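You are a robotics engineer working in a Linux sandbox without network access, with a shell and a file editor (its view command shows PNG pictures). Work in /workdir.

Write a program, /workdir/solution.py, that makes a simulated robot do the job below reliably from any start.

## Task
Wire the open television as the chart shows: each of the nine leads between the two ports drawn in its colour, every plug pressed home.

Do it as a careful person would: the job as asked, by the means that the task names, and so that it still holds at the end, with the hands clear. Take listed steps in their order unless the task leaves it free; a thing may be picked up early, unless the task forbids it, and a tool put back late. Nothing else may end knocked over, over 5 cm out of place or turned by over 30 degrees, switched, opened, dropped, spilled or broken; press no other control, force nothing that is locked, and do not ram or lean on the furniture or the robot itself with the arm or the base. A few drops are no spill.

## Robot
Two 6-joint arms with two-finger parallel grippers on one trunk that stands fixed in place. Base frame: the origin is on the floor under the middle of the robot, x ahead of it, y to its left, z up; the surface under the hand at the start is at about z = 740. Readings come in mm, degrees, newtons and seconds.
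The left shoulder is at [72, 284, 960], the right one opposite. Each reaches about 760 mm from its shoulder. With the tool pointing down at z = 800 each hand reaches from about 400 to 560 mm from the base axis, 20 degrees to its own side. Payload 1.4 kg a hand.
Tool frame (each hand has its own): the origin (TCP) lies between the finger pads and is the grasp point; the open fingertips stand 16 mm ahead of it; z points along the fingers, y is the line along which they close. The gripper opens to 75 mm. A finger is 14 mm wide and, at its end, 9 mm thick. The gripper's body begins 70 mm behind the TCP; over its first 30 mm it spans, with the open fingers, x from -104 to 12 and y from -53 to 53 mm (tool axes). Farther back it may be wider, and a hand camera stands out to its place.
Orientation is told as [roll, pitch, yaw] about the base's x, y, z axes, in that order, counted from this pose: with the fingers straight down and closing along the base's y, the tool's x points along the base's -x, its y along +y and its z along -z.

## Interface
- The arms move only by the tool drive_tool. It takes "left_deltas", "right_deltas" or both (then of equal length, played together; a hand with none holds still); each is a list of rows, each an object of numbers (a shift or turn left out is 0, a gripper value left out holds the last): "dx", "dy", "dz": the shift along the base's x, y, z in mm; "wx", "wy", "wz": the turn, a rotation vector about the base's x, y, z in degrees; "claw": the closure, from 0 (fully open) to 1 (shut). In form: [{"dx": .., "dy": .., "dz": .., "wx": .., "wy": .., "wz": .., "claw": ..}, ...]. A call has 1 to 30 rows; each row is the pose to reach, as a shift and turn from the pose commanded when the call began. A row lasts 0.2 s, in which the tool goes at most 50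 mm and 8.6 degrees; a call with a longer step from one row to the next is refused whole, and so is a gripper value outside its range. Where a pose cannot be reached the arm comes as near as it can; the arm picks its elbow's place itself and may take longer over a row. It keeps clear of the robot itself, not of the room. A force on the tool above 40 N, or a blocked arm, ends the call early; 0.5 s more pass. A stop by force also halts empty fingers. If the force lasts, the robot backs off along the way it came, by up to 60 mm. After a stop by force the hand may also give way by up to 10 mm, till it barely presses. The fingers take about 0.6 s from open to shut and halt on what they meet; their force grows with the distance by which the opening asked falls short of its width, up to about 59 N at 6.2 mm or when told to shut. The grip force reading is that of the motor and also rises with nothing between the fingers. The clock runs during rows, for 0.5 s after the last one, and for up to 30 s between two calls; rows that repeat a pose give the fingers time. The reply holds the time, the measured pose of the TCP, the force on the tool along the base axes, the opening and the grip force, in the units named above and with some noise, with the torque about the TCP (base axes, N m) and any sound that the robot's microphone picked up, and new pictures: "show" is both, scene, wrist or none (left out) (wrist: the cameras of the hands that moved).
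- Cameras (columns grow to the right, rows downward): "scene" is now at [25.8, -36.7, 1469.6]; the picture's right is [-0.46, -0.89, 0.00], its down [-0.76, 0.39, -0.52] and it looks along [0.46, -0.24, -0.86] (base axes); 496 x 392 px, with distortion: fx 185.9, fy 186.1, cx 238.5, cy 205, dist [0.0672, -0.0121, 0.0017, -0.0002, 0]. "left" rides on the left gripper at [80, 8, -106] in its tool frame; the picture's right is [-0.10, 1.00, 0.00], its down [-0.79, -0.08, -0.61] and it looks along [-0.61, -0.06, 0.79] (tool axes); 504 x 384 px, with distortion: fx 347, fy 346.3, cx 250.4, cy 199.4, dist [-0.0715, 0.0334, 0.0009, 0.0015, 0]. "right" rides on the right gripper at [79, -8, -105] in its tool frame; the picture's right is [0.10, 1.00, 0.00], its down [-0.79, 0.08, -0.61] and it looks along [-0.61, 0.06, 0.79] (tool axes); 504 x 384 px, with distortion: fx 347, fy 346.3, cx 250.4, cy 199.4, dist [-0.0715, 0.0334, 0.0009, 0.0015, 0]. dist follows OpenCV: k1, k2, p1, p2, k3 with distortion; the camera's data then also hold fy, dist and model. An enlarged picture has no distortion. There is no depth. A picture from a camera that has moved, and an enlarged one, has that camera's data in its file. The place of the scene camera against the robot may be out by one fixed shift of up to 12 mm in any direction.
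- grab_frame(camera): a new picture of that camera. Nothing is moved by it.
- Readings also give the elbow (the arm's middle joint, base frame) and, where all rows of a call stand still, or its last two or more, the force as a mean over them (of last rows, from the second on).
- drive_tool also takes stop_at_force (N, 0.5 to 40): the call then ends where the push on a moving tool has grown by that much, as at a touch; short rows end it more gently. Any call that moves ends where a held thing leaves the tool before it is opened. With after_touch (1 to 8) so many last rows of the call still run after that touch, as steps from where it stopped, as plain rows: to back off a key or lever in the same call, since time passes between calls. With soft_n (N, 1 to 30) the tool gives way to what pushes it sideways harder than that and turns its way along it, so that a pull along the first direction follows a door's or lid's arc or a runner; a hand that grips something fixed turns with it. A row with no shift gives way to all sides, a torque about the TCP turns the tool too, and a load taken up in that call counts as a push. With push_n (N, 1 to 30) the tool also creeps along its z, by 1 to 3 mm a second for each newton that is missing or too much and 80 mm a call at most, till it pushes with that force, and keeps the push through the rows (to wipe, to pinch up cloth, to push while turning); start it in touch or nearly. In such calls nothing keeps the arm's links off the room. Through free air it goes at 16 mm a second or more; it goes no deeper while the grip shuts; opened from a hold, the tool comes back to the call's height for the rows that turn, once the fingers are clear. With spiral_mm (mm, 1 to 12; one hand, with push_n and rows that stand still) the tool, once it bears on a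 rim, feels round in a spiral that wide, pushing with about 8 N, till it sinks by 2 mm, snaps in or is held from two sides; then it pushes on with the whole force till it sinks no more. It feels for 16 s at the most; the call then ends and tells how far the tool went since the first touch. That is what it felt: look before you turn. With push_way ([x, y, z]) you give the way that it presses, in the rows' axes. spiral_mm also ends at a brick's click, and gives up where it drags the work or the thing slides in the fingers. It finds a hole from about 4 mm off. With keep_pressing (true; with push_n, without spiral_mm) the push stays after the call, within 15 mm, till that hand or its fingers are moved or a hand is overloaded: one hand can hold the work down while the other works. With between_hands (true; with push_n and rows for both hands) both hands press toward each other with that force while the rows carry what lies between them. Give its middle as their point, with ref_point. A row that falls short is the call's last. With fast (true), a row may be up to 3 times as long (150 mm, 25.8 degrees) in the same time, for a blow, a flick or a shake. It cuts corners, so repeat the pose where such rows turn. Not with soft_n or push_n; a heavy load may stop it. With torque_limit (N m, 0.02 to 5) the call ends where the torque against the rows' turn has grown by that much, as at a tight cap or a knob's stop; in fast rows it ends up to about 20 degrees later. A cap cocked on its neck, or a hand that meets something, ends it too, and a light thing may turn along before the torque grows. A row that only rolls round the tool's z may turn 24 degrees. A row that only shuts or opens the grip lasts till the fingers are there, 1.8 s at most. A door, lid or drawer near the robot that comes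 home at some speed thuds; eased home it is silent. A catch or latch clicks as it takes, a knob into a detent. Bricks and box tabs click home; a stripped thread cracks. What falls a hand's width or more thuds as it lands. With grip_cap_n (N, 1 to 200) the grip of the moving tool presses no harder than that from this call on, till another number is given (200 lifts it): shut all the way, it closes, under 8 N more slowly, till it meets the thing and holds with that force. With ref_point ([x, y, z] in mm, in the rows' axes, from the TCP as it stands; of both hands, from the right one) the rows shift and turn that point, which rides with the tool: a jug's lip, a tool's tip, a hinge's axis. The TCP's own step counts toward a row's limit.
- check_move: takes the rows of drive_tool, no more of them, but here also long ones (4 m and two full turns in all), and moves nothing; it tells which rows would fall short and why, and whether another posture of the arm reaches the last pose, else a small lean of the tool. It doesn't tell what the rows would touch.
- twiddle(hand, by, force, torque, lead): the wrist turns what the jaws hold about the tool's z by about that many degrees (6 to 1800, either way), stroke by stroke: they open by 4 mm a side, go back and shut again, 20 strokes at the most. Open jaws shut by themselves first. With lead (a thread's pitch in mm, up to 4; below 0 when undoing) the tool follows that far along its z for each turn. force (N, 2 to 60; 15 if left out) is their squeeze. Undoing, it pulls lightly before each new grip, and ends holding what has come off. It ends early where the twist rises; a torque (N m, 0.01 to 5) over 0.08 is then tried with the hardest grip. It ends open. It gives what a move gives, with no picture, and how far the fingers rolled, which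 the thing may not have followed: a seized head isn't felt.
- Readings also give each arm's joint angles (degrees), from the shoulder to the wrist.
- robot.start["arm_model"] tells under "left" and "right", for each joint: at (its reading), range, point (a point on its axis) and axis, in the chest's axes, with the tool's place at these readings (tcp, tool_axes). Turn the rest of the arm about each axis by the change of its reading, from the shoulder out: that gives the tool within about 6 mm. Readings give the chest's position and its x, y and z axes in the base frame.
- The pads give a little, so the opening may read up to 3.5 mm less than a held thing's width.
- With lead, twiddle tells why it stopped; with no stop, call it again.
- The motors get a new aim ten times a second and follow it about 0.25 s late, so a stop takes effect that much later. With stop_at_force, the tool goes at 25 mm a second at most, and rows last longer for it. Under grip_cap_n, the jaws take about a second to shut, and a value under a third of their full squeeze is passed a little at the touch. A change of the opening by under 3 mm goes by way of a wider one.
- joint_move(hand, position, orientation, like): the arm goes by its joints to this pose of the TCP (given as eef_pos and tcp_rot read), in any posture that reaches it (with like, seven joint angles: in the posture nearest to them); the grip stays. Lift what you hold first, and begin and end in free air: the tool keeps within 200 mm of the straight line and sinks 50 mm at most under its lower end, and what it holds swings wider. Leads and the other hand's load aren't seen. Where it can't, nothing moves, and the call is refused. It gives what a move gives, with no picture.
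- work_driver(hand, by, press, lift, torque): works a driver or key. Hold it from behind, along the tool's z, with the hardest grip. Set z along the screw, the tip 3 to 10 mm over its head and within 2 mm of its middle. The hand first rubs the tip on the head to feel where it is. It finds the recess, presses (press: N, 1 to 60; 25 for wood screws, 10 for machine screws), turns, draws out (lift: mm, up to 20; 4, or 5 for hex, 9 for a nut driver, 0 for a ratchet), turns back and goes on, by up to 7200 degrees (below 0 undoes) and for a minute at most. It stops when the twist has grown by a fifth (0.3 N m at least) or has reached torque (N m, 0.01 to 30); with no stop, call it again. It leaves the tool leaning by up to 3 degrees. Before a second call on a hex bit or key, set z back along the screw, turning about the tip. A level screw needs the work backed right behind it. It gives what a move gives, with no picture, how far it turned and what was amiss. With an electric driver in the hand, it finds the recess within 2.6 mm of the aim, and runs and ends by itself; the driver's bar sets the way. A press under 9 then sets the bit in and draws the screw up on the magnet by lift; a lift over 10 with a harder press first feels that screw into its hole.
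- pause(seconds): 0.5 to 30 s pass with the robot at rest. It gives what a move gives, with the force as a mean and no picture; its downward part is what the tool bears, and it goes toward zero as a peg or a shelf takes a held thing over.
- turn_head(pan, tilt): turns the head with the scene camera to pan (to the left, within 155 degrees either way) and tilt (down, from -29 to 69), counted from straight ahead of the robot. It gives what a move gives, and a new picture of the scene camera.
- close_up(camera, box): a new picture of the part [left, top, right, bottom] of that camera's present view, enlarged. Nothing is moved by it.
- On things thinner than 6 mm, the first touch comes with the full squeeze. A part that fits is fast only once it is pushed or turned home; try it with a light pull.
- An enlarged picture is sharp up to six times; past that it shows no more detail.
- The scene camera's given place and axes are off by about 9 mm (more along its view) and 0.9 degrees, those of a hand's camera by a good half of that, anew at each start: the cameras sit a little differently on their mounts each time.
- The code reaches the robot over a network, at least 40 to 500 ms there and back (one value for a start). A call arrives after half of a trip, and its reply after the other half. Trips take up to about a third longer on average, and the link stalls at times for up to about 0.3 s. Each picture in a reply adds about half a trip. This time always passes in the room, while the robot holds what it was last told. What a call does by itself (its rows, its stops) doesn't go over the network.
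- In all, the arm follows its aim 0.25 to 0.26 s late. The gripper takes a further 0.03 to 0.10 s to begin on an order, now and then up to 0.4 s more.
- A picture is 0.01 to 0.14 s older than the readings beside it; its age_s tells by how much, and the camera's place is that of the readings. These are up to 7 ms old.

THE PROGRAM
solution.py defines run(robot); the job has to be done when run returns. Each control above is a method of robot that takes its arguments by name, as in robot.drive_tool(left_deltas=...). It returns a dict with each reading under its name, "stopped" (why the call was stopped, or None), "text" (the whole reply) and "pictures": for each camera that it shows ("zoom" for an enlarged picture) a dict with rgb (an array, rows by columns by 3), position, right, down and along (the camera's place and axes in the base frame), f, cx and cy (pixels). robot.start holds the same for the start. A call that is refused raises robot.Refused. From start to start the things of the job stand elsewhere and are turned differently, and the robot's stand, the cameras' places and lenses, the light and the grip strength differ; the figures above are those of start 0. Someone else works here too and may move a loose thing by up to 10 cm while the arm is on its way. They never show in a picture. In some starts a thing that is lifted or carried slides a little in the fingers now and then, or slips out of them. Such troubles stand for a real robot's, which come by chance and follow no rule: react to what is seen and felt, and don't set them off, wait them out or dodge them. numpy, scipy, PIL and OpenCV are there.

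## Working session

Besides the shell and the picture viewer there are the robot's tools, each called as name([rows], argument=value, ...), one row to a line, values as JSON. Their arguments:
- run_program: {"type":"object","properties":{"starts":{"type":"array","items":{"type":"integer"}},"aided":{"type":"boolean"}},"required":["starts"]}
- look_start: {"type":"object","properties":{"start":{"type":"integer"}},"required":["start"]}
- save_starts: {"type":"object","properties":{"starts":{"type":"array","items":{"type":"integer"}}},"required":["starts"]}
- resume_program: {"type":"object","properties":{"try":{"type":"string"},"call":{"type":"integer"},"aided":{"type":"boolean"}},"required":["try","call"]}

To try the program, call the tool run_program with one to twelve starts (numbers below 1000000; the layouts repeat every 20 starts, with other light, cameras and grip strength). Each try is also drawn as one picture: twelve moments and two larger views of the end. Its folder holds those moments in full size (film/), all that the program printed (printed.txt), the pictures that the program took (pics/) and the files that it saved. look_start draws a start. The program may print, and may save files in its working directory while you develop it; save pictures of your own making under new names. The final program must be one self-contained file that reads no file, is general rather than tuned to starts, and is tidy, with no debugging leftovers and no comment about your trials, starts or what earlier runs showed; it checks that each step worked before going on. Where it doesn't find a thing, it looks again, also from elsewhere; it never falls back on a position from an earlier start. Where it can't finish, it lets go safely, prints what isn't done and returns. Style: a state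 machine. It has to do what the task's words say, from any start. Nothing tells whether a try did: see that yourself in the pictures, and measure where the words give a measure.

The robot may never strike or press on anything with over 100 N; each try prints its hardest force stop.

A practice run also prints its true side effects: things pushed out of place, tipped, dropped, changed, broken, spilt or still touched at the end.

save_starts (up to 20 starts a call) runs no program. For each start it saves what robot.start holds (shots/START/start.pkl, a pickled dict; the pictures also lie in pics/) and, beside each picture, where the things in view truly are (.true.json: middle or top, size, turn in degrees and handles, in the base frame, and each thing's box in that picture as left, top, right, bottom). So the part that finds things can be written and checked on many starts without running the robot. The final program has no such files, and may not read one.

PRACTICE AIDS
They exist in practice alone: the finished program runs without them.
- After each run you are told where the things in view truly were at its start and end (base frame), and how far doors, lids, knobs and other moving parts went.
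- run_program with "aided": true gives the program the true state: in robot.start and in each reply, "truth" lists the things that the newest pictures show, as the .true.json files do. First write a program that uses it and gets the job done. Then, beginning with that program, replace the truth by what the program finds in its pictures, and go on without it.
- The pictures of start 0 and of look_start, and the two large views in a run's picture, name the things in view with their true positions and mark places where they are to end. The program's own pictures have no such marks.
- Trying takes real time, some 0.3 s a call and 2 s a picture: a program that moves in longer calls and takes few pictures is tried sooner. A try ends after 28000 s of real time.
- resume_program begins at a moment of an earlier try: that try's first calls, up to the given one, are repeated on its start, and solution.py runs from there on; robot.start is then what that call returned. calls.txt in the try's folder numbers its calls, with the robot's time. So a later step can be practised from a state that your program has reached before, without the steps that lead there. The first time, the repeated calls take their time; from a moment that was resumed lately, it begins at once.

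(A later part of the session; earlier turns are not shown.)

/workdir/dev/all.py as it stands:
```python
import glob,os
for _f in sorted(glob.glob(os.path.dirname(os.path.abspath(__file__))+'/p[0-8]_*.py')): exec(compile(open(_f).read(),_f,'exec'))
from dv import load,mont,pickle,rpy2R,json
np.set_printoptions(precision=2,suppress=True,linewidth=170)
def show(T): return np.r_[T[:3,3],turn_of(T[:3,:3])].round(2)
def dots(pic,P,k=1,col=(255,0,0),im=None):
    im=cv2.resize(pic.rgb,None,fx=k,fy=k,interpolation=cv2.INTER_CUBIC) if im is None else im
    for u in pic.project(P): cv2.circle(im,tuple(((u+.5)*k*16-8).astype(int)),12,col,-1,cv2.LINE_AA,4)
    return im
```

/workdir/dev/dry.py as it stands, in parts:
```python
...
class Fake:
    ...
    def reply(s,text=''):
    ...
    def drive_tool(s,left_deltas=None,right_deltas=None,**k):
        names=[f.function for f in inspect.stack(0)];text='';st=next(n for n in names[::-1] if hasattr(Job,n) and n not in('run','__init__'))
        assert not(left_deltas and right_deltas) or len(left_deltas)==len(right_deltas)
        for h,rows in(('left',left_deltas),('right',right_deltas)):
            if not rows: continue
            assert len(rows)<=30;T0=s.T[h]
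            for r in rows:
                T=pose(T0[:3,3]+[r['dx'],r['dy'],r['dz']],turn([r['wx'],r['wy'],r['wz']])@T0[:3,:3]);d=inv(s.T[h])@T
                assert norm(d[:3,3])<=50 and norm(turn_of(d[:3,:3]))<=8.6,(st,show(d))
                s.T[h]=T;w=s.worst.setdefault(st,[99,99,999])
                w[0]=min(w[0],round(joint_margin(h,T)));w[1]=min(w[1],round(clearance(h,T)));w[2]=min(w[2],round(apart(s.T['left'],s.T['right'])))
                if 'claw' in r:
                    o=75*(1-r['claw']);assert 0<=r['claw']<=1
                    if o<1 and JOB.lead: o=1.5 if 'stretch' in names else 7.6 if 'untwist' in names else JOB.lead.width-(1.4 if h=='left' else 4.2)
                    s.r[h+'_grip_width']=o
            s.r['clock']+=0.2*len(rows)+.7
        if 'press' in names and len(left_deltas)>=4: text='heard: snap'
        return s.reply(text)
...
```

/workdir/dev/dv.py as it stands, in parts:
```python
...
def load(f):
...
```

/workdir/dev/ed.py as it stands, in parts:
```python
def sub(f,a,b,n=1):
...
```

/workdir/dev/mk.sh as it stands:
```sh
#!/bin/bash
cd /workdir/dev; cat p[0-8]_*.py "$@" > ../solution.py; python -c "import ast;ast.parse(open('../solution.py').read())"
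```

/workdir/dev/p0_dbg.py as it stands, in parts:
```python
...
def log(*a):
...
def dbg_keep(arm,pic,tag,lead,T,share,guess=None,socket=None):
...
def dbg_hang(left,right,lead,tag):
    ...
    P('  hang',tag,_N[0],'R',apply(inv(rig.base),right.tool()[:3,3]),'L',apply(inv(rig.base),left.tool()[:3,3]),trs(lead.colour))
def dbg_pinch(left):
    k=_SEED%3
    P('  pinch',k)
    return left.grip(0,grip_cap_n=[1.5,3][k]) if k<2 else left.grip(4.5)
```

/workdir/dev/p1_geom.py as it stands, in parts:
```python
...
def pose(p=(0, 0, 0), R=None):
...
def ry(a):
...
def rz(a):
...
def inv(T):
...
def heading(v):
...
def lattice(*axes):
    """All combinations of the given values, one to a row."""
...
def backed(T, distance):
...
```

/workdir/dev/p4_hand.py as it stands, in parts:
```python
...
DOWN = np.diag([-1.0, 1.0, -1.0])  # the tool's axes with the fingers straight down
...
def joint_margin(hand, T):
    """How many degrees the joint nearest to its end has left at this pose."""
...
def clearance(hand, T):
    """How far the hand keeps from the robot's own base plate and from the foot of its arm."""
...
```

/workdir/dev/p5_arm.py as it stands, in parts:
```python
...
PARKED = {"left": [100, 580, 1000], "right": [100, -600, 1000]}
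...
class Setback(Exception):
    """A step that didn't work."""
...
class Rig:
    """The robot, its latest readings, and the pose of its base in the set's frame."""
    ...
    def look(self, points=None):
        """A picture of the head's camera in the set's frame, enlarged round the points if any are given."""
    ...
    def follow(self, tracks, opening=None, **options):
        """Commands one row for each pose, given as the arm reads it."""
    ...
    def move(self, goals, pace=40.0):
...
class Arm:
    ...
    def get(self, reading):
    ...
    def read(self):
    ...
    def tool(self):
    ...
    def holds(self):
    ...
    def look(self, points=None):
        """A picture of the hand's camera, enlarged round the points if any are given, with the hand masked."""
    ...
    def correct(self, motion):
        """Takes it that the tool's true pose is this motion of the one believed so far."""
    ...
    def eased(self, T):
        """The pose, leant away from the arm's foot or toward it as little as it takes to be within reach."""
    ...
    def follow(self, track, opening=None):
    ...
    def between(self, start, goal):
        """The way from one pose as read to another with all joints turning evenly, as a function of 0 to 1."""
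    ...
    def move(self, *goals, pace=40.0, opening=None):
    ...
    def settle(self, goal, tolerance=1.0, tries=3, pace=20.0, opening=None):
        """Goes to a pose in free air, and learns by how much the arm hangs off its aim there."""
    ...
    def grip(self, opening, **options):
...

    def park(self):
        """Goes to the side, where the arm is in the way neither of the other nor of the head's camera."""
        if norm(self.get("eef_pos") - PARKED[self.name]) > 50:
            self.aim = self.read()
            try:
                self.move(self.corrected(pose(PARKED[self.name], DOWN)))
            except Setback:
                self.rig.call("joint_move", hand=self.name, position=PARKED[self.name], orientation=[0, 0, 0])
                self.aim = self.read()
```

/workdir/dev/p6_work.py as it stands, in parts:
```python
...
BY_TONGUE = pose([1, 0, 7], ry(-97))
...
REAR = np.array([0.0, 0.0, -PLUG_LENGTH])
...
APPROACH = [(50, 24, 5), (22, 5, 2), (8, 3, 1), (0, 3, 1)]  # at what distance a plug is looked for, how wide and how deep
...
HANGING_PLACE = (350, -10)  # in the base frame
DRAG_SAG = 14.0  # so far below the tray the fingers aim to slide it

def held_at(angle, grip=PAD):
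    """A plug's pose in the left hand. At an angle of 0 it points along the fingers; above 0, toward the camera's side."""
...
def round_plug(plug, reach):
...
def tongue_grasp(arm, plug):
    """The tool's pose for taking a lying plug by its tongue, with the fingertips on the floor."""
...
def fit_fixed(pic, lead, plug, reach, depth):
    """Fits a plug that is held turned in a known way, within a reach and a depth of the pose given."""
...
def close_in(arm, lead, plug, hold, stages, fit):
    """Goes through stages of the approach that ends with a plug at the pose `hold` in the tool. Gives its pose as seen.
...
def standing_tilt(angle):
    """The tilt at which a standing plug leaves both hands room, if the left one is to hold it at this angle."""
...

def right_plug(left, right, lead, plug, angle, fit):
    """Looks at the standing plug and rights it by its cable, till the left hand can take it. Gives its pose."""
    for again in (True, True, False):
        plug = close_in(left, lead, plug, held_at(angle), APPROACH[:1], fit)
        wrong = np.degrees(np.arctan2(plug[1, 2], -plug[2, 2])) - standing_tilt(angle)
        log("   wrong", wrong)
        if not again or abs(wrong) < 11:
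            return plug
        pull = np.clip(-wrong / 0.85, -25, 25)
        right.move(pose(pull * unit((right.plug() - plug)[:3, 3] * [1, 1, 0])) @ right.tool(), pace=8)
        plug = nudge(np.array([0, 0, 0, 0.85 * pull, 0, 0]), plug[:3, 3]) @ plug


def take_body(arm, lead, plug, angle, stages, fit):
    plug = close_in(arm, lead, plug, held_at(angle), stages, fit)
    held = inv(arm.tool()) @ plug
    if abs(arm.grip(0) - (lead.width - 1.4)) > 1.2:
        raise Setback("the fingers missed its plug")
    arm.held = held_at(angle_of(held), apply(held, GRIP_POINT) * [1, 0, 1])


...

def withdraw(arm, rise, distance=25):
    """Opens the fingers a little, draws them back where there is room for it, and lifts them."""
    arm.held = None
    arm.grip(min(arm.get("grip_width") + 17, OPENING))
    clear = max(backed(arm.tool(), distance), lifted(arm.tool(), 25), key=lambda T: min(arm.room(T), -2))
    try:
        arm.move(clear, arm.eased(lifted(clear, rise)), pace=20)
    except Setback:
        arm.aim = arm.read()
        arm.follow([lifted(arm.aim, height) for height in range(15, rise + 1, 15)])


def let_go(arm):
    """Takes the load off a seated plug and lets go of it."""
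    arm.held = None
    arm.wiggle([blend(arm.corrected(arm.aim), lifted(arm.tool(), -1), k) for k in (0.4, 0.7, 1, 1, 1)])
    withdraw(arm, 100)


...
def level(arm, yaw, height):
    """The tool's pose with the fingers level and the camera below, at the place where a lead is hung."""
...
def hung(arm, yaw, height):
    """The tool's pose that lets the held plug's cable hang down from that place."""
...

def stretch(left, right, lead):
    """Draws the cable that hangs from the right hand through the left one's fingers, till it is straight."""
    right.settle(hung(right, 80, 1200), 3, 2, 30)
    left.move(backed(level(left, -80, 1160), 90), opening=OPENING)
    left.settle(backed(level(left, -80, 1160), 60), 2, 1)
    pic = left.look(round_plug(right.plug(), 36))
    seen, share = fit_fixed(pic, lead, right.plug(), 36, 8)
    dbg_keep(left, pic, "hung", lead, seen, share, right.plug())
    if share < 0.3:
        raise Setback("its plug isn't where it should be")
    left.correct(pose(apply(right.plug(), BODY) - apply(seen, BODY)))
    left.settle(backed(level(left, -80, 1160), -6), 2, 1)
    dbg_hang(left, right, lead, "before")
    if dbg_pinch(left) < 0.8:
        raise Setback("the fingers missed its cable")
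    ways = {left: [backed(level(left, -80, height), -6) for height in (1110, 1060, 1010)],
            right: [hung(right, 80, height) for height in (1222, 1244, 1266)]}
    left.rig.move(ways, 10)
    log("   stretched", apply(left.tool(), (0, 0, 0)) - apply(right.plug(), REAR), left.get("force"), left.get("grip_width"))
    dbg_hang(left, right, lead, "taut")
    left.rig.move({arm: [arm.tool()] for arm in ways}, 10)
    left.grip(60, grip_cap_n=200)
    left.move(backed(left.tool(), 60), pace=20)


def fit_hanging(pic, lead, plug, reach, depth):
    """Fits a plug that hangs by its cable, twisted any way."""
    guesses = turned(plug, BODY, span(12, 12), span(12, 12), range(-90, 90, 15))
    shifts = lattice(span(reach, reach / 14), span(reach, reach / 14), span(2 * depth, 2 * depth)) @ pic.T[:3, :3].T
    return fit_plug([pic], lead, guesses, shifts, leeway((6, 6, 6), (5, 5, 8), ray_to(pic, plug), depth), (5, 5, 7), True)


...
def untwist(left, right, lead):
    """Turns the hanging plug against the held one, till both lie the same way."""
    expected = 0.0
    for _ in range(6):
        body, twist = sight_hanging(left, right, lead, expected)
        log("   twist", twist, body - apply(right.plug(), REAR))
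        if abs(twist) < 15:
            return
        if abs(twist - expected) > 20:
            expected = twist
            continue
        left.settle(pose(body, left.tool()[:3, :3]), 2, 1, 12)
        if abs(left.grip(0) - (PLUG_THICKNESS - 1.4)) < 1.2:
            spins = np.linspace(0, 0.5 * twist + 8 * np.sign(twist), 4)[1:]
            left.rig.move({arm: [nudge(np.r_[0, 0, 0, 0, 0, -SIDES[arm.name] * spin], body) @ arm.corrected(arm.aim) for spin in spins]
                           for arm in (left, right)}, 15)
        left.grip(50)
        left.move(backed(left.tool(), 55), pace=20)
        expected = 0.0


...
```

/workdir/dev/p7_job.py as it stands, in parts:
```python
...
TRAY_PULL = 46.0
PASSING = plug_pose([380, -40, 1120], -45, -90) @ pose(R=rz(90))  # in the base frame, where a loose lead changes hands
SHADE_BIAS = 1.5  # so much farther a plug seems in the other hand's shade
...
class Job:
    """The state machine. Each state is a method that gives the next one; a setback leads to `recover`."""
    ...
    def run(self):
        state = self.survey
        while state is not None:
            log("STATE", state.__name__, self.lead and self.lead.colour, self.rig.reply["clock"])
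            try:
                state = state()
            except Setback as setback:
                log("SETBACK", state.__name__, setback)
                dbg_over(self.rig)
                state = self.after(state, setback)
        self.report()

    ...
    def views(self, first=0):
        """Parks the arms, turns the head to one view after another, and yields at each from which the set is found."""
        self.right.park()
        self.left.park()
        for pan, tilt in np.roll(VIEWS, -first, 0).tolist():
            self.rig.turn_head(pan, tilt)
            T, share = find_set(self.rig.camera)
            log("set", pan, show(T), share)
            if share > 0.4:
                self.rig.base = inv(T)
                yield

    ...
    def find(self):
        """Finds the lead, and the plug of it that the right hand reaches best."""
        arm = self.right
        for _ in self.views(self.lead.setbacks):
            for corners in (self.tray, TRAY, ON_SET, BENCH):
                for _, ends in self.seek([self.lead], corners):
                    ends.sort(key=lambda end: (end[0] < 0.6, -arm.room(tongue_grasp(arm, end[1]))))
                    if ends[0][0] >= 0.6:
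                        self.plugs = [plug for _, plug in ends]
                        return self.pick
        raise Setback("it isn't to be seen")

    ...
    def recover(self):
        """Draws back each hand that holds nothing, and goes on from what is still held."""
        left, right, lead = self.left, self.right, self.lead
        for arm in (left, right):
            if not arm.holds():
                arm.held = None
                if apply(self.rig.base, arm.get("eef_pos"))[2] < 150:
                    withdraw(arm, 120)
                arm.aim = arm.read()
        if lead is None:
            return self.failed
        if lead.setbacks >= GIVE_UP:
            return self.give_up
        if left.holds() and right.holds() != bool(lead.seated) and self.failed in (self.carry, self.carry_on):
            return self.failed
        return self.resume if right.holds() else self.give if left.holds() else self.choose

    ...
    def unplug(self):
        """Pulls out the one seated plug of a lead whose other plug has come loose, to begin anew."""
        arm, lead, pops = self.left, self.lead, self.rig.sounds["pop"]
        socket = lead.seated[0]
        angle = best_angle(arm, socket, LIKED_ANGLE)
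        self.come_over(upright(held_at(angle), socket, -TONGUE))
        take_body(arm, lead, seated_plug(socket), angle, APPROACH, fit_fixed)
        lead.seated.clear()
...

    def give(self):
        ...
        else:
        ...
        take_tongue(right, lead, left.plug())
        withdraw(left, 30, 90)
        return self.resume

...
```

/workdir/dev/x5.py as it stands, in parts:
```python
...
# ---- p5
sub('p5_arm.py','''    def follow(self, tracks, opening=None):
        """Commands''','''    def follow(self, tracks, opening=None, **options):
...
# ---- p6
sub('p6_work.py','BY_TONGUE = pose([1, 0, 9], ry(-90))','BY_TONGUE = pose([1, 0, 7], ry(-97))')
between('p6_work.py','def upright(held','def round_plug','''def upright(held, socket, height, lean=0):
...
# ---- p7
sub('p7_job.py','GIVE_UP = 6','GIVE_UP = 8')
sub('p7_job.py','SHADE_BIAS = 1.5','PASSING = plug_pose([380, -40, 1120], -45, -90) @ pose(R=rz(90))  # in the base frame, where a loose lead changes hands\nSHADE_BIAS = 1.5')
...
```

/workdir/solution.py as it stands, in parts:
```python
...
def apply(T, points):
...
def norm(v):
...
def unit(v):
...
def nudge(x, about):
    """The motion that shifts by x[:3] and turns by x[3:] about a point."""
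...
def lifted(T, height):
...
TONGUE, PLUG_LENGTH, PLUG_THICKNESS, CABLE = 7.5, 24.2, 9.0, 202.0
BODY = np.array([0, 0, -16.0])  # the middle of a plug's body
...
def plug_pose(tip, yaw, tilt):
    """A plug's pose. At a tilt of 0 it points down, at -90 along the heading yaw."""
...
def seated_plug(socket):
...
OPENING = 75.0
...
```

```bash
cd /workdir/dev; cat > tk.py <<'E'
import glob,re,pickle
from all import *
out=[]
for d in sorted(glob.glob('/workdir/runs/05[234]_start*')):
    L=open(d+'/log.txt').read().split('STATE ');prev=''
    for i,seg in enumerate(L):
        if seg.startswith('take '):
            ns=re.findall(r'  close (\d+)',seg);ok='SETBACK' not in seg;again=any(x.startswith(('straighten','retake','resume')) for x in L[max(i-3,0):i])
            r=[]
            for n in ns:
                k=pickle.load(open(f'{d}/k{int(n):04d}close.pkl','rb'));T=k['P']
                r.append([np.degrees(np.arctan2(T[1,2],-T[2,2])),np.degrees(np.arcsin(T[0,2])),(heading(T[:3,1]))%180-90,T[0,3],T[1,3],k['share']])
            if r: out.append((d[-11:],ok,again,np.array(r)))
good=[r for _,ok,a,r in out if ok and not a]
for nm,idx in(('first',0),('last',-1)):
    A=np.array([r[idx] for r in good]);print(nm,len(A));print(np.percentile(A,[0,3,50,97,100],axis=0).round(2))
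for d,ok,a,r in out:
    if not ok or a: print(d,ok,a,r[0].round(1),r[-1].round(1),len(r))
E
python tk.py
```

```text
first 108
[[-32.97  -2.58 -89.75  54.43 -82.01   0.5 ]
 [-18.76  -1.53 -88.65  59.86 -75.34   0.6 ]
 [ -7.26   0.31 -82.82  67.41 -60.48   0.76]
 [ 15.17   3.99 -72.34  74.15  -7.11   0.94]
 [ 19.97  10.55  89.65  82.13  -4.41   0.98]]
last 108
[[-34.59  -3.03 -89.82  53.6  -79.13   0.43]
 [-28.41  -1.14 -89.78  58.77 -75.48   0.5 ]
 [-11.05   1.41 -82.56  66.99 -61.69   0.77]
 [  4.37   3.87  87.73  73.4   -8.82   0.93]
 [  6.94  14.51  89.09  83.41  -3.99   0.97]]
052_start63 False True [ 22.5  10.1  59.   69.  -88.8   0.3] [ 22.5  10.1  59.   69.  -88.8   0.3] 1
052_start63 False True [ 17.8  14.2  64.4  69.  -89.4   0.2] [ 17.8  14.2  64.4  69.  -89.4   0.2] 1
052_start63 False True [ 17.5  13.   54.3  67.  -90.5   0.3] [ 17.5  13.   54.3  67.  -90.5   0.3] 1
052_start63 False True [  8.6  15.1  59.9  68.2 -96.3   0.3] [  8.6  15.1  59.9  68.2 -96.3   0.3] 1
052_start63 False True [  9.5  10.6  53.1  67.1 -93.1   0.3] [  9.5  10.6  53.1  67.1 -93.1   0.3] 1
052_start63 False True [  8.   10.4  51.9  67.3 -93.2   0.3] [  8.   10.4  51.9  67.3 -93.2   0.3] 1
052_start65 True True [  2.9   0.6 -79.4  65.3 -58.3   0.8] [-10.3   2.  -85.1  63.9 -60.    0.9] 5
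052_start65 False False [ -4.8 -16.   69.1  52.6 -92.2   0.4] [ -4.8 -16.   69.1  52.6 -92.2   0.4] 1
052_start65 True True [-16.8   3.3 -77.7  60.1 -71.2   0.8] [-17.7   3.9 -77.7  59.3 -74.4   0.9] 4
052_start67 False False [ 12.8  -0.3 -79.2  67.2  -4.6   0.6] [-13.9   0.5  77.3  64.  -11.3   0.4] 5
052_start67 True True [-19.8   3.9 -79.7  71.9 -31.9   0.9] [-15.2   5.8 -76.   71.7 -34.8   0.6] 4
052_start69 True True [-27.8  -5.4 -80.6  58.4 -79.6   0.9] [-30.2  -5.3 -82.8  58.1 -76.4   0.6] 4
052_start79 False False [-15.3   2.2 -88.4  74.6 -62.9   0.7] [-28.1  -2.   89.3  74.4 -54.8   0.6] 4
052_start79 False True [-23.8   4.6 -86.3  69.7 -78.1   0.6] [-39.8   0.5 -86.7  68.4 -71.7   0.4] 3
052_start79 True True [-27.    5.5 -78.8  68.8 -80.8   0.7] [-14.1   2.  -85.3  64.8 -61.5   0.6] 5
052_start79 False True [-46.5  17.9 -56.9  88.9 -94.1   0.4] [-20.3  22.2 -71.8 105.7 -68.6   0.4] 2
052_start79 False True [-23.  -10.7  77.6  73.6 -85.9   0.5] [-37.9 -11.2  66.6  78.3 -79.6   0.3] 3
052_start79 False True [-20.8  15.1 -77.3  83.8 -86.4   0.5] [-28.   19.2 -74.3  82.7 -80.2   0.4] 2
/053_start0 True True [-52.5   0.6 -67.5  65.4 -91.1   1. ] [ -13.7   -0.1  -53.3   68.3 -101.5    0.8] 6
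053_start12 False True [-38.9 -13.3  79.6  79.2 -92.3   0.4] [-34.8 -26.8  47.7  71.9 -96.6   0.6] 2
053_start12 False True [-21.3  15.9 -76.7  81.8 -89.8   0.3] [-21.3  15.9 -76.7  81.8 -89.8   0.3] 1
053_start12 False True [-24.6  12.2 -65.   81.4 -88.9   0.3] [-24.6  12.2 -65.   81.4 -88.9   0.3] 1
053_start12 False True [-24.8  -7.8  79.3  74.2 -90.3   0.3] [-24.8  -7.8  79.3  74.2 -90.3   0.3] 1
053_start12 False False [-28.8  -5.   79.5  88.8 -42.9   0.5] [47.7  8.9 78.5 86.8 -6.5  0.8] 4
053_start12 True True [-22.3   2.2 -84.1  69.2 -78.1   0.9] [-17.1   2.8 -82.7  69.1 -77.7   0.9] 4
053_start17 False True [  1.7  11.1 -76.9  85.4 -91.1   0.5] [  5.6 -16.3 -45.1  99.2 -89.2   0.3] 2
053_start17 True True [  2.   11.3 -76.3  85.5 -90.6   0.5] [  2.   11.3 -76.3  85.5 -90.6   0.5] 1
/053_start3 False True [ 16.2  -6.5  73.7  84.8 -88.4   0.2] [ 16.2  -6.5  73.7  84.8 -88.4   0.2] 1
/053_start3 False True [-28.7   7.5  77.2  76.  -96.1   0.3] [-28.7   7.5  77.2  76.  -96.1   0.3] 1
/053_start3 False True [-43.2  -8.8  72.6  76.6 -97.2   0.3] [-43.2  -8.8  72.6  76.6 -97.2   0.3] 1
/053_start3 False True [-47.9   9.3 -83.1  74.5 -68.5   0. ] [-47.9   9.3 -83.1  74.5 -68.5   0. ] 1
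/053_start5 True True [-36.1 -12.1 -55.1  66.7 -86.3   0.6] [ -7.4 -17.7 -50.3  64.  -84.    0.9] 5
/053_start7 False True [ -2.5  15.4 -68.6  89.8 -95.    0.5] [ -9.3   3.9 -32.8  79.4 -92.3   0.6] 4
/053_start7 False True [  9.7  14.9 -70.3  90.9 -93.8   0.6] [-17.1  26.9 -71.2 112.7 -80.4   0.3] 4
/053_start7 False True [  8.6  11.6 -64.7  86.8 -92.2   0.5] [ -6.1   5.7 -42.6  82.6 -88.9   0.5] 3
/053_start7 False True [ -2.8  12.5 -63.6  86.2 -91.1   0.6] [ -7.3   2.3 -40.5  77.4 -84.2   0.6] 5
/054_start0 False True [-36.8   8.   77.   41.3 -63.4   0.4] [ -55.8   -3.2   83.7   40.7 -110.1    0.4] 3
/054_start0 False True [-47.9  -1.2  74.8  38.7 -75.2   0.7] [ -36.3    2.9   88.4   36.1 -121.6    0.3] 5
054_start11 False True [-38.    6.9  86.4  40.5 -74.2   0.6] [ -58.6  -22.5   63.    31.5 -104.1    0.4] 5
054_start11 False True [-41.4 -18.8  61.8  56.4 -77.5   0.5] [-31.1 -27.1  60.4  52.4 -66.2   0.4] 3
054_start12 False True [-25.8   1.7  80.3  38.2 -86.2   0.6] [-47.6 -14.1  68.4  32.1 -93.4   0.5] 4
054_start12 False True [-17.4   3.1  56.8  39.3 -72.3   0.4] [ -5.9  -5.3  62.1  35.  -74.7   0.5] 4
054_start17 False True [ 25.8 -12.8  85.5  38.7 -93.3   0.2] [ 25.8 -12.8  85.5  38.7 -93.3   0.2] 1
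/054_start3 False True [-47.1   0.7 -85.1  62.5 -54.2   0.4] [-31.7  -0.8  72.9  58.  -29.7   0. ] 5
```

```bash
cd /workdir/dev; cat all.py ed.py; cat > r4.py <<'E'
from all import *
def room(h,T): return min(joint_margin(h,T)-4,(clearance(h,T)-10)/2)
for ang in (0,18,36):
  hold=held_at(ang);res=[]
  for x,y,z,yaw,tilt,tw in lattice([300,350,400],[-160,-120,-80,-40],[1060,1090,1120],range(-90,0,15),[-75,-65,-55,-45,-35],[-30,-15,0,15,30]):
    P=pose([x,y,z],rz(yaw)@ry(tilt)@rz(tw)@DOWN);L,R=P@inv(hold),P@inv(BY_TONGUE)
    r=min(room('left',L),room('right',R))
    if r>0: r=min(r,room('left',backed(L,90)),room('right',backed(R,60))+3)
    if r>0: res.append((round(r,1),x,y,z,yaw,tilt,tw))
  for zz in (1060,1090,1120): print(ang,[tuple(map(int,a)) for a in sorted([a for a in res if a[3]==zz],reverse=True)[:4]],[tuple(map(int,a)) for a in sorted([a for a in res if a[3]==zz and a[6]==0],reverse=True)[:2]])
E
python r4.py
```

```text
import glob,os
for _f in sorted(glob.glob(os.path.dirname(os.path.abspath(__file__))+'/p[0-8]_*.py')): exec(compile(open(_f).read(),_f,'exec'))
from dv import load,mont,pickle,rpy2R,json
np.set_printoptions(precision=2,suppress=True,linewidth=170)
def show(T): return np.r_[T[:3,3],turn_of(T[:3,:3])].round(2)
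def dots(pic,P,k=1,col=(255,0,0),im=None):
    im=cv2.resize(pic.rgb,None,fx=k,fy=k,interpolation=cv2.INTER_CUBIC) if im is None else im
    for u in pic.project(P): cv2.circle(im,tuple(((u+.5)*k*16-8).astype(int)),12,col,-1,cv2.LINE_AA,4)
    return im
def sub(f,a,b,n=1):
    s=open(f).read();assert s.count(a)>=1,(f,a[:60]);assert n==0 or s.count(a)==n,(f,a[:60],s.count(a));open(f,'w').write(s.replace(a,b))
def between(f,a,b,new):
    s=open(f).read();i=s.index(a);j=s.index(b,i+1) if b else len(s);open(f,'w').write(s[:i]+new+s[j:])
0 [(21, 400, -40, 1060, -60, -75, -30), (20, 400, -40, 1060, -60, -65, -30), (20, 400, -160, 1060, -75, -55, -30), (20, 350, -80, 1060, -60, -45, -30)] [(3, 350, -80, 1060, -90, -55, 0), (3, 300, -80, 1060, -90, -45, 0)]
0 [(17, 400, -40, 1090, -60, -55, -30), (17, 350, -40, 1090, -60, -65, -30), (16, 400, -40, 1090, -60, -65, -30), (16, 400, -120, 1090, -75, -65, -30)] []
0 [(14, 350, -40, 1120, -60, -55, -30), (13, 400, -120, 1120, -75, -55, -30), (12, 300, -40, 1120, -60, -65, -30), (12, 400, -40, 1120, -60, -55, -30)] []
18 [(21, 400, -40, 1060, -60, -75, -30), (20, 400, -40, 1060, -60, -65, -30), (20, 400, -160, 1060, -75, -55, -30), (20, 350, -80, 1060, -60, -45, -30)] [(7, 400, -80, 1060, -90, -35, 0), (6, 350, -80, 1060, -90, -45, 0)]
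18 [(17, 400, -40, 1090, -60, -55, -30), (17, 350, -40, 1090, -60, -65, -30), (16, 400, -40, 1090, -60, -65, -30), (16, 400, -120, 1090, -75, -65, -30)] [(5, 350, -80, 1090, -90, -35, 0), (1, 300, -80, 1090, -90, -35, 0)]
18 [(14, 350, -40, 1120, -60, -55, -30), (13, 400, -120, 1120, -75, -55, -30), (13, 400, -40, 1120, -60, -45, -30), (12, 300, -40, 1120, -60, -65, -30)] []
36 [(20, 400, -160, 1060, -75, -55, -30), (20, 350, -80, 1060, -60, -45, -30), (20, 400, -160, 1060, -75, -45, -30), (20, 350, -80, 1060, -60, -55, -30)] [(8, 400, -80, 1060, -90, -35, 0), (6, 350, -80, 1060, -90, -45, 0)]
36 [(17, 400, -40, 1090, -60, -55, -30), (16, 350, -40, 1090, -60, -65, -30), (16, 400, -40, 1090, -60, -65, -30), (15, 350, -120, 1090, -75, -65, -30)] [(5, 350, -80, 1090, -90, -35, 0), (4, 400, -80, 1090, -90, -35, 0)]
36 [(14, 350, -40, 1120, -60, -55, -30), (13, 400, -120, 1120, -75, -55, -30), (13, 400, -40, 1120, -60, -45, -30), (12, 300, -40, 1120, -60, -65, -30)] []
```

```bash
cd /workdir/dev; mkdir -p old8; cp p[0-8]_*.py old8/; cat > ed8.py <<'E'
from ed import *
f='p6_work.py'
between(f,'def right_plug(','def take_body(','''def right_plug(left, right, lead, plug, angle, fit):
    """Looks at the standing plug and rights it by its cable, till the left hand can take it. Gives its pose."""
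    place = plug[:3, 3]
    for again in (True, True, False):
        plug = close_in(left, lead, plug, held_at(angle), APPROACH[:1], fit)
        wrong = np.degrees(np.arctan2(plug[1, 2], -plug[2, 2])) - standing_tilt(angle)
        log("   wrong", wrong)
        if abs(wrong) > (45 if again else 20) or abs(plug[0, 2]) > 0.35 or abs(plug[0, 3] - place[0]) > 22:
            raise Setback("its plug doesn't stand upright")
        if not again or abs(wrong) < 11:
            return plug
        pull = np.clip(-wrong / 0.85, -25, 25)
        right.move(pose(pull * unit((right.plug() - plug)[:3, 3] * [1, 1, 0])) @ right.tool(), pace=8)
        plug = nudge(np.array([0, 0, 0, 0.85 * pull, 0, 0]), plug[:3, 3]) @ plug


''')
between(f,'def stretch(','def fit_hanging(','''def stretch(left, right, lead):
    """Slides the left hand's nearly shut fingers down the cable that hangs from the right hand, and draws it straight."""
    right.settle(hung(right, 80, 1200), 3, 2, 30)
    left.move(backed(level(left, -80, 1160), 90), opening=OPENING)
    left.settle(backed(level(left, -80, 1160), 60), 2, 1)
    pic = left.look(round_plug(right.plug(), 36))
    seen, share = fit_fixed(pic, lead, right.plug(), 36, 8)
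    dbg_keep(left, pic, "hung", lead, seen, share, right.plug())
    if share < 0.3:
        raise Setback("its plug isn't where it should be")
    left.correct(pose(apply(right.plug(), BODY) - apply(seen, BODY)))
    left.settle(backed(level(left, -80, 1160), -SLIT_DEPTH), 2, 1)
    left.grip(SLIT)
    dbg_hang(left, right, lead, "before")
    ways = {left: [backed(level(left, -80, height), -SLIT_DEPTH) for height in (1110, 1060, 1020)],
            right: [hung(right, 80, height) for height in (1220, 1240, 1260)]}
    left.rig.move(ways, 10)
    log("   stretched", apply(left.tool(), (0, 0, 0)) - apply(right.plug(), REAR), left.get("force"), left.get("grip_width"))
    dbg_hang(left, right, lead, "taut")
    left.rig.move({arm: [arm.tool()] for arm in ways}, 10)
    left.grip(60)
    left.move(backed(left.tool(), 70), pace=20)


''')
sub(f,'DRAG_SAG = 14.0','SLIT, SLIT_DEPTH = 4.5, 8.0  # the opening through which a cable slides, and how far behind the TCP\nDRAG_SAG = 14.0')
sub(f,'''        if abs(left.grip(0) - (PLUG_THICKNESS - 1.4)) < 1.2:
''','''        if abs(left.grip(0) - PLUG_THICKNESS) < 2.5:
''')
between(f,'def withdraw(','def let_go(','''def withdraw(arm, rise, distance=25, opening=17):
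    """Opens the fingers by so much, draws them back where there is room for it, and lifts them."""
    arm.held = None
    arm.grip(min(arm.get("grip_width") + opening, OPENING))
    clear = max(backed(arm.tool(), distance), lifted(arm.tool(), 25), key=lambda T: min(arm.room(T), -2))
    try:
        arm.move(clear, arm.eased(lifted(clear, rise)), pace=20)
    except Setback:
        arm.aim = arm.read()
        arm.follow([lifted(arm.aim, height) for height in (10, 20)])


''')
f='p7_job.py'
sub(f,'plug_pose([380, -40, 1120], -45, -90) @ pose(R=rz(90))','plug_pose([380, -60, 1120], -60, -55) @ pose(R=rz(30))')
sub(f,'''            try:
                state = state()
''','''            try:
                if state != self.recover and any(arm.held is not None and not arm.holds() for arm in (self.left, self.right)):
                    raise Setback("a plug slipped out of the fingers")
                state = state()
''')
sub(f,'''                    if ends[0][0] >= 0.6:
''','''                    if ends[0][0] >= 0.6 and arm.room(tongue_grasp(arm, ends[0][1])) > -5:
''')
sub(f,'''                if apply(self.rig.base, arm.get("eef_pos"))[2] < 150:
                    withdraw(arm, 120)
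                arm.aim = arm.read()
''','''                if not arm.parked():
                    withdraw(arm, *((120, 25, 17) if arm.tool()[2, 3] < 150 else (0, 70, 50)))
                arm.aim = arm.read()
''')
sub(f,'''        left.park()
        right.move(right.eased(lifted(right.tool(), max(290 - right.tool()[2, 3], 0))), pace=20)
        return self.stand if self.failed == self.straighten and self.lead.setbacks % 2 else self.straighten
''','''        if self.failed == self.take and self.lead.setbacks == 1:
            return self.take
        left.park()
        right.move(right.eased(lifted(right.tool(), max(290 - right.tool()[2, 3], 0))), pace=20)
        return self.stand if self.failed == self.straighten and self.lead.setbacks % 2 else self.straighten
''')
sub(f,'take_body(arm, lead, seated_plug(socket), angle, APPROACH, fit_fixed)','take_body(arm, lead, seated_plug(socket), angle, APPROACH[1:], partial(fit_loose, floor=-TONGUE - 0.8))')
sub(f,'withdraw(left, 30, 90)','withdraw(left, 30, 90, 30)')
f='p5_arm.py'
sub(f,'''    def park(self):
        """Goes to the side, where the arm is in the way neither of the other nor of the head's camera."""
        if norm(self.get("eef_pos") - PARKED[self.name]) > 50:
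''','''    def parked(self):
        return norm(self.get("eef_pos") - PARKED[self.name]) < 50

    def park(self):
        """Goes to the side, where the arm is in the way neither of the other nor of the head's camera."""
        if not self.parked():
''')
E
python ed8.py; python - <<'E'
s=open('/workdir/dev/p0_dbg.py').read()
s=s[:s.index('def dbg_pinch')]
open('/workdir/dev/p0_dbg.py','w').write(s)
E
cat > e36.py <<'E'

def ONLY(seed):
    return [('pink',),('orange',),('white',),('red',),('blue',),('purple',),('yellow',),('orange',),('purple',)][seed//3%9]
_call2=Rig.call
def call2(self,control,**k):
    if self.reply['clock']>640: print('time cap');raise KeyboardInterrupt
    return _call2(self,control,**k)
Rig.call=call2
def run(robot):
    try: Job(robot).run()
    except KeyboardInterrupt: pass
_let_go=let_go;_DONE=set()
def let_go(arm):
    if not arm.rig.right.holds() and 'pop' not in _DONE:
        _DONE.add('pop');P('TEST pop');arm.move(lifted(arm.tool(),15),lifted(arm.tool(),35),pace=5);arm.move(pose([25,-15,-10])@arm.tool(),pace=8)
    _let_go(arm)
E
sed -i "s/o=1.5 if 'stretch' in names else //" dry.py
./mk.sh; time python dry.py ../solution.py 3 pop
```

```text
SETBACK pick the fingers missed its tongue
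SETBACK pick the fingers missed its tongue
SETBACK pick the fingers missed its tongue
SETBACK pick the fingers missed its tongue
SETBACK pick the fingers missed its tongue
SETBACK pick the fingers missed its tongue
SETBACK pick the fingers missed its tongue
SETBACK pick the fingers missed its tongue
SETBACK pick the fingers missed its tongue
SETBACK pick the fingers missed its tongue
SETBACK pick the fingers missed its tongue
SETBACK pick the fingers missed its tongue
Not done: the pink lead has 0 of its 2 plugs in.
Not done: the brown lead has 0 of its 2 plugs in.
Not done: the white lead has 0 of its 2 plugs in.
Not done: the blue lead has 0 of its 2 plugs in.
Not done: the red lead has 0 of its 2 plugs in.
Not done: the purple lead has 0 of its 2 plugs in.
Not done: the yellow lead has 0 of its 2 plugs in.
Not done: the orange lead has 0 of its 2 plugs in.
Not done: the green lead has 0 of its 2 plugs in.
1821 {'pink': 8, 'brown': 8, 'white': 8, 'blue': 8, 'red': 8, 'purple': 8, 'yellow': 8, 'orange': 8, 'green': 8} {'survey': [7, 99, 256], 'draw_tray': [7, 99, 344], 'pick': [8, 99, 344], 'recover': [8, 99, 471], 'choose': [7, 99, 500]}
real	0m55.562s
user	0m49.393s
sys	0m0.840s
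```

```bash
cd /workdir/dev; sed -i "s/if o<1 and JOB.lead: 7.6/if o<1 and JOB.lead: o=7.6/" dry.py; grep -n "7.6" dry.py; timeout 500 python dry.py ../solution.py 3 pop
```

```text
28:                    if o<1 and JOB.lead: o=7.6 if 'untwist' in names else JOB.lead.width-(1.4 if h=='left' else 4.2)
   twist -80.0 [   0.     0.  -210.2]
   twist -80.0 [   0.     0.  -210.2]
   twist 70.0 [   0.     0.  -210.2]
   twist 70.0 [   0.     0.  -210.2]
   twist 0.0 [   0.     0.  -210.2]
   twist -80.0 [   0.     0.  -210.2]
   twist -80.0 [   0.     0.  -210.2]
   twist 70.0 [   0.     0.  -210.2]
   twist 70.0 [   0.     0.  -210.2]
   twist 0.0 [   0.     0.  -210.2]
   twist -80.0 [   0.     0.  -210.2]
   twist -80.0 [   0.     0.  -210.2]
All leads are wired.
3877 {} {'survey': [7, 99, 256], 'draw_tray': [7, 99, 344], 'pick': [7, 99, 344], 'stand': [6, 99, 342], 'take': [8, 97, 41], 'carry': [8, 32, 6], 'insert': [15, 35, 40], 'hand_over': [8, 18, -7], 'carry_on': [7, 55, -5], 'choose': [8, 91, 325], 'unplug': [8, 52, 280], 'give': [7, 92, 1], 'resume': [8, 99, 96], 'straighten': [8, 87, -4], 'return_tray': [7, 99, 344]}
../solution.py:25: RuntimeWarning: invalid value encountered in arccos
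  if tag=='held': W=tool@T;P('  held',_N[0],'a',angle_of(T),'grip',apply(T,GRIP_POINT),'moved',show(inv(guess)@T)[:3],'sh',share,'tilt',np.degrees(np.arccos(-W[2,2])),'true',t and t[2])
../solution.py:875: UserWarning: Gimbal lock detected. Setting third angle to zero since it is not possible to uniquely determine all angles.
  reply = getattr(self.robot, control)(**arguments)
```

```bash
cd /workdir/dev; ./mk.sh e36.py
```

```text
(no output)
```

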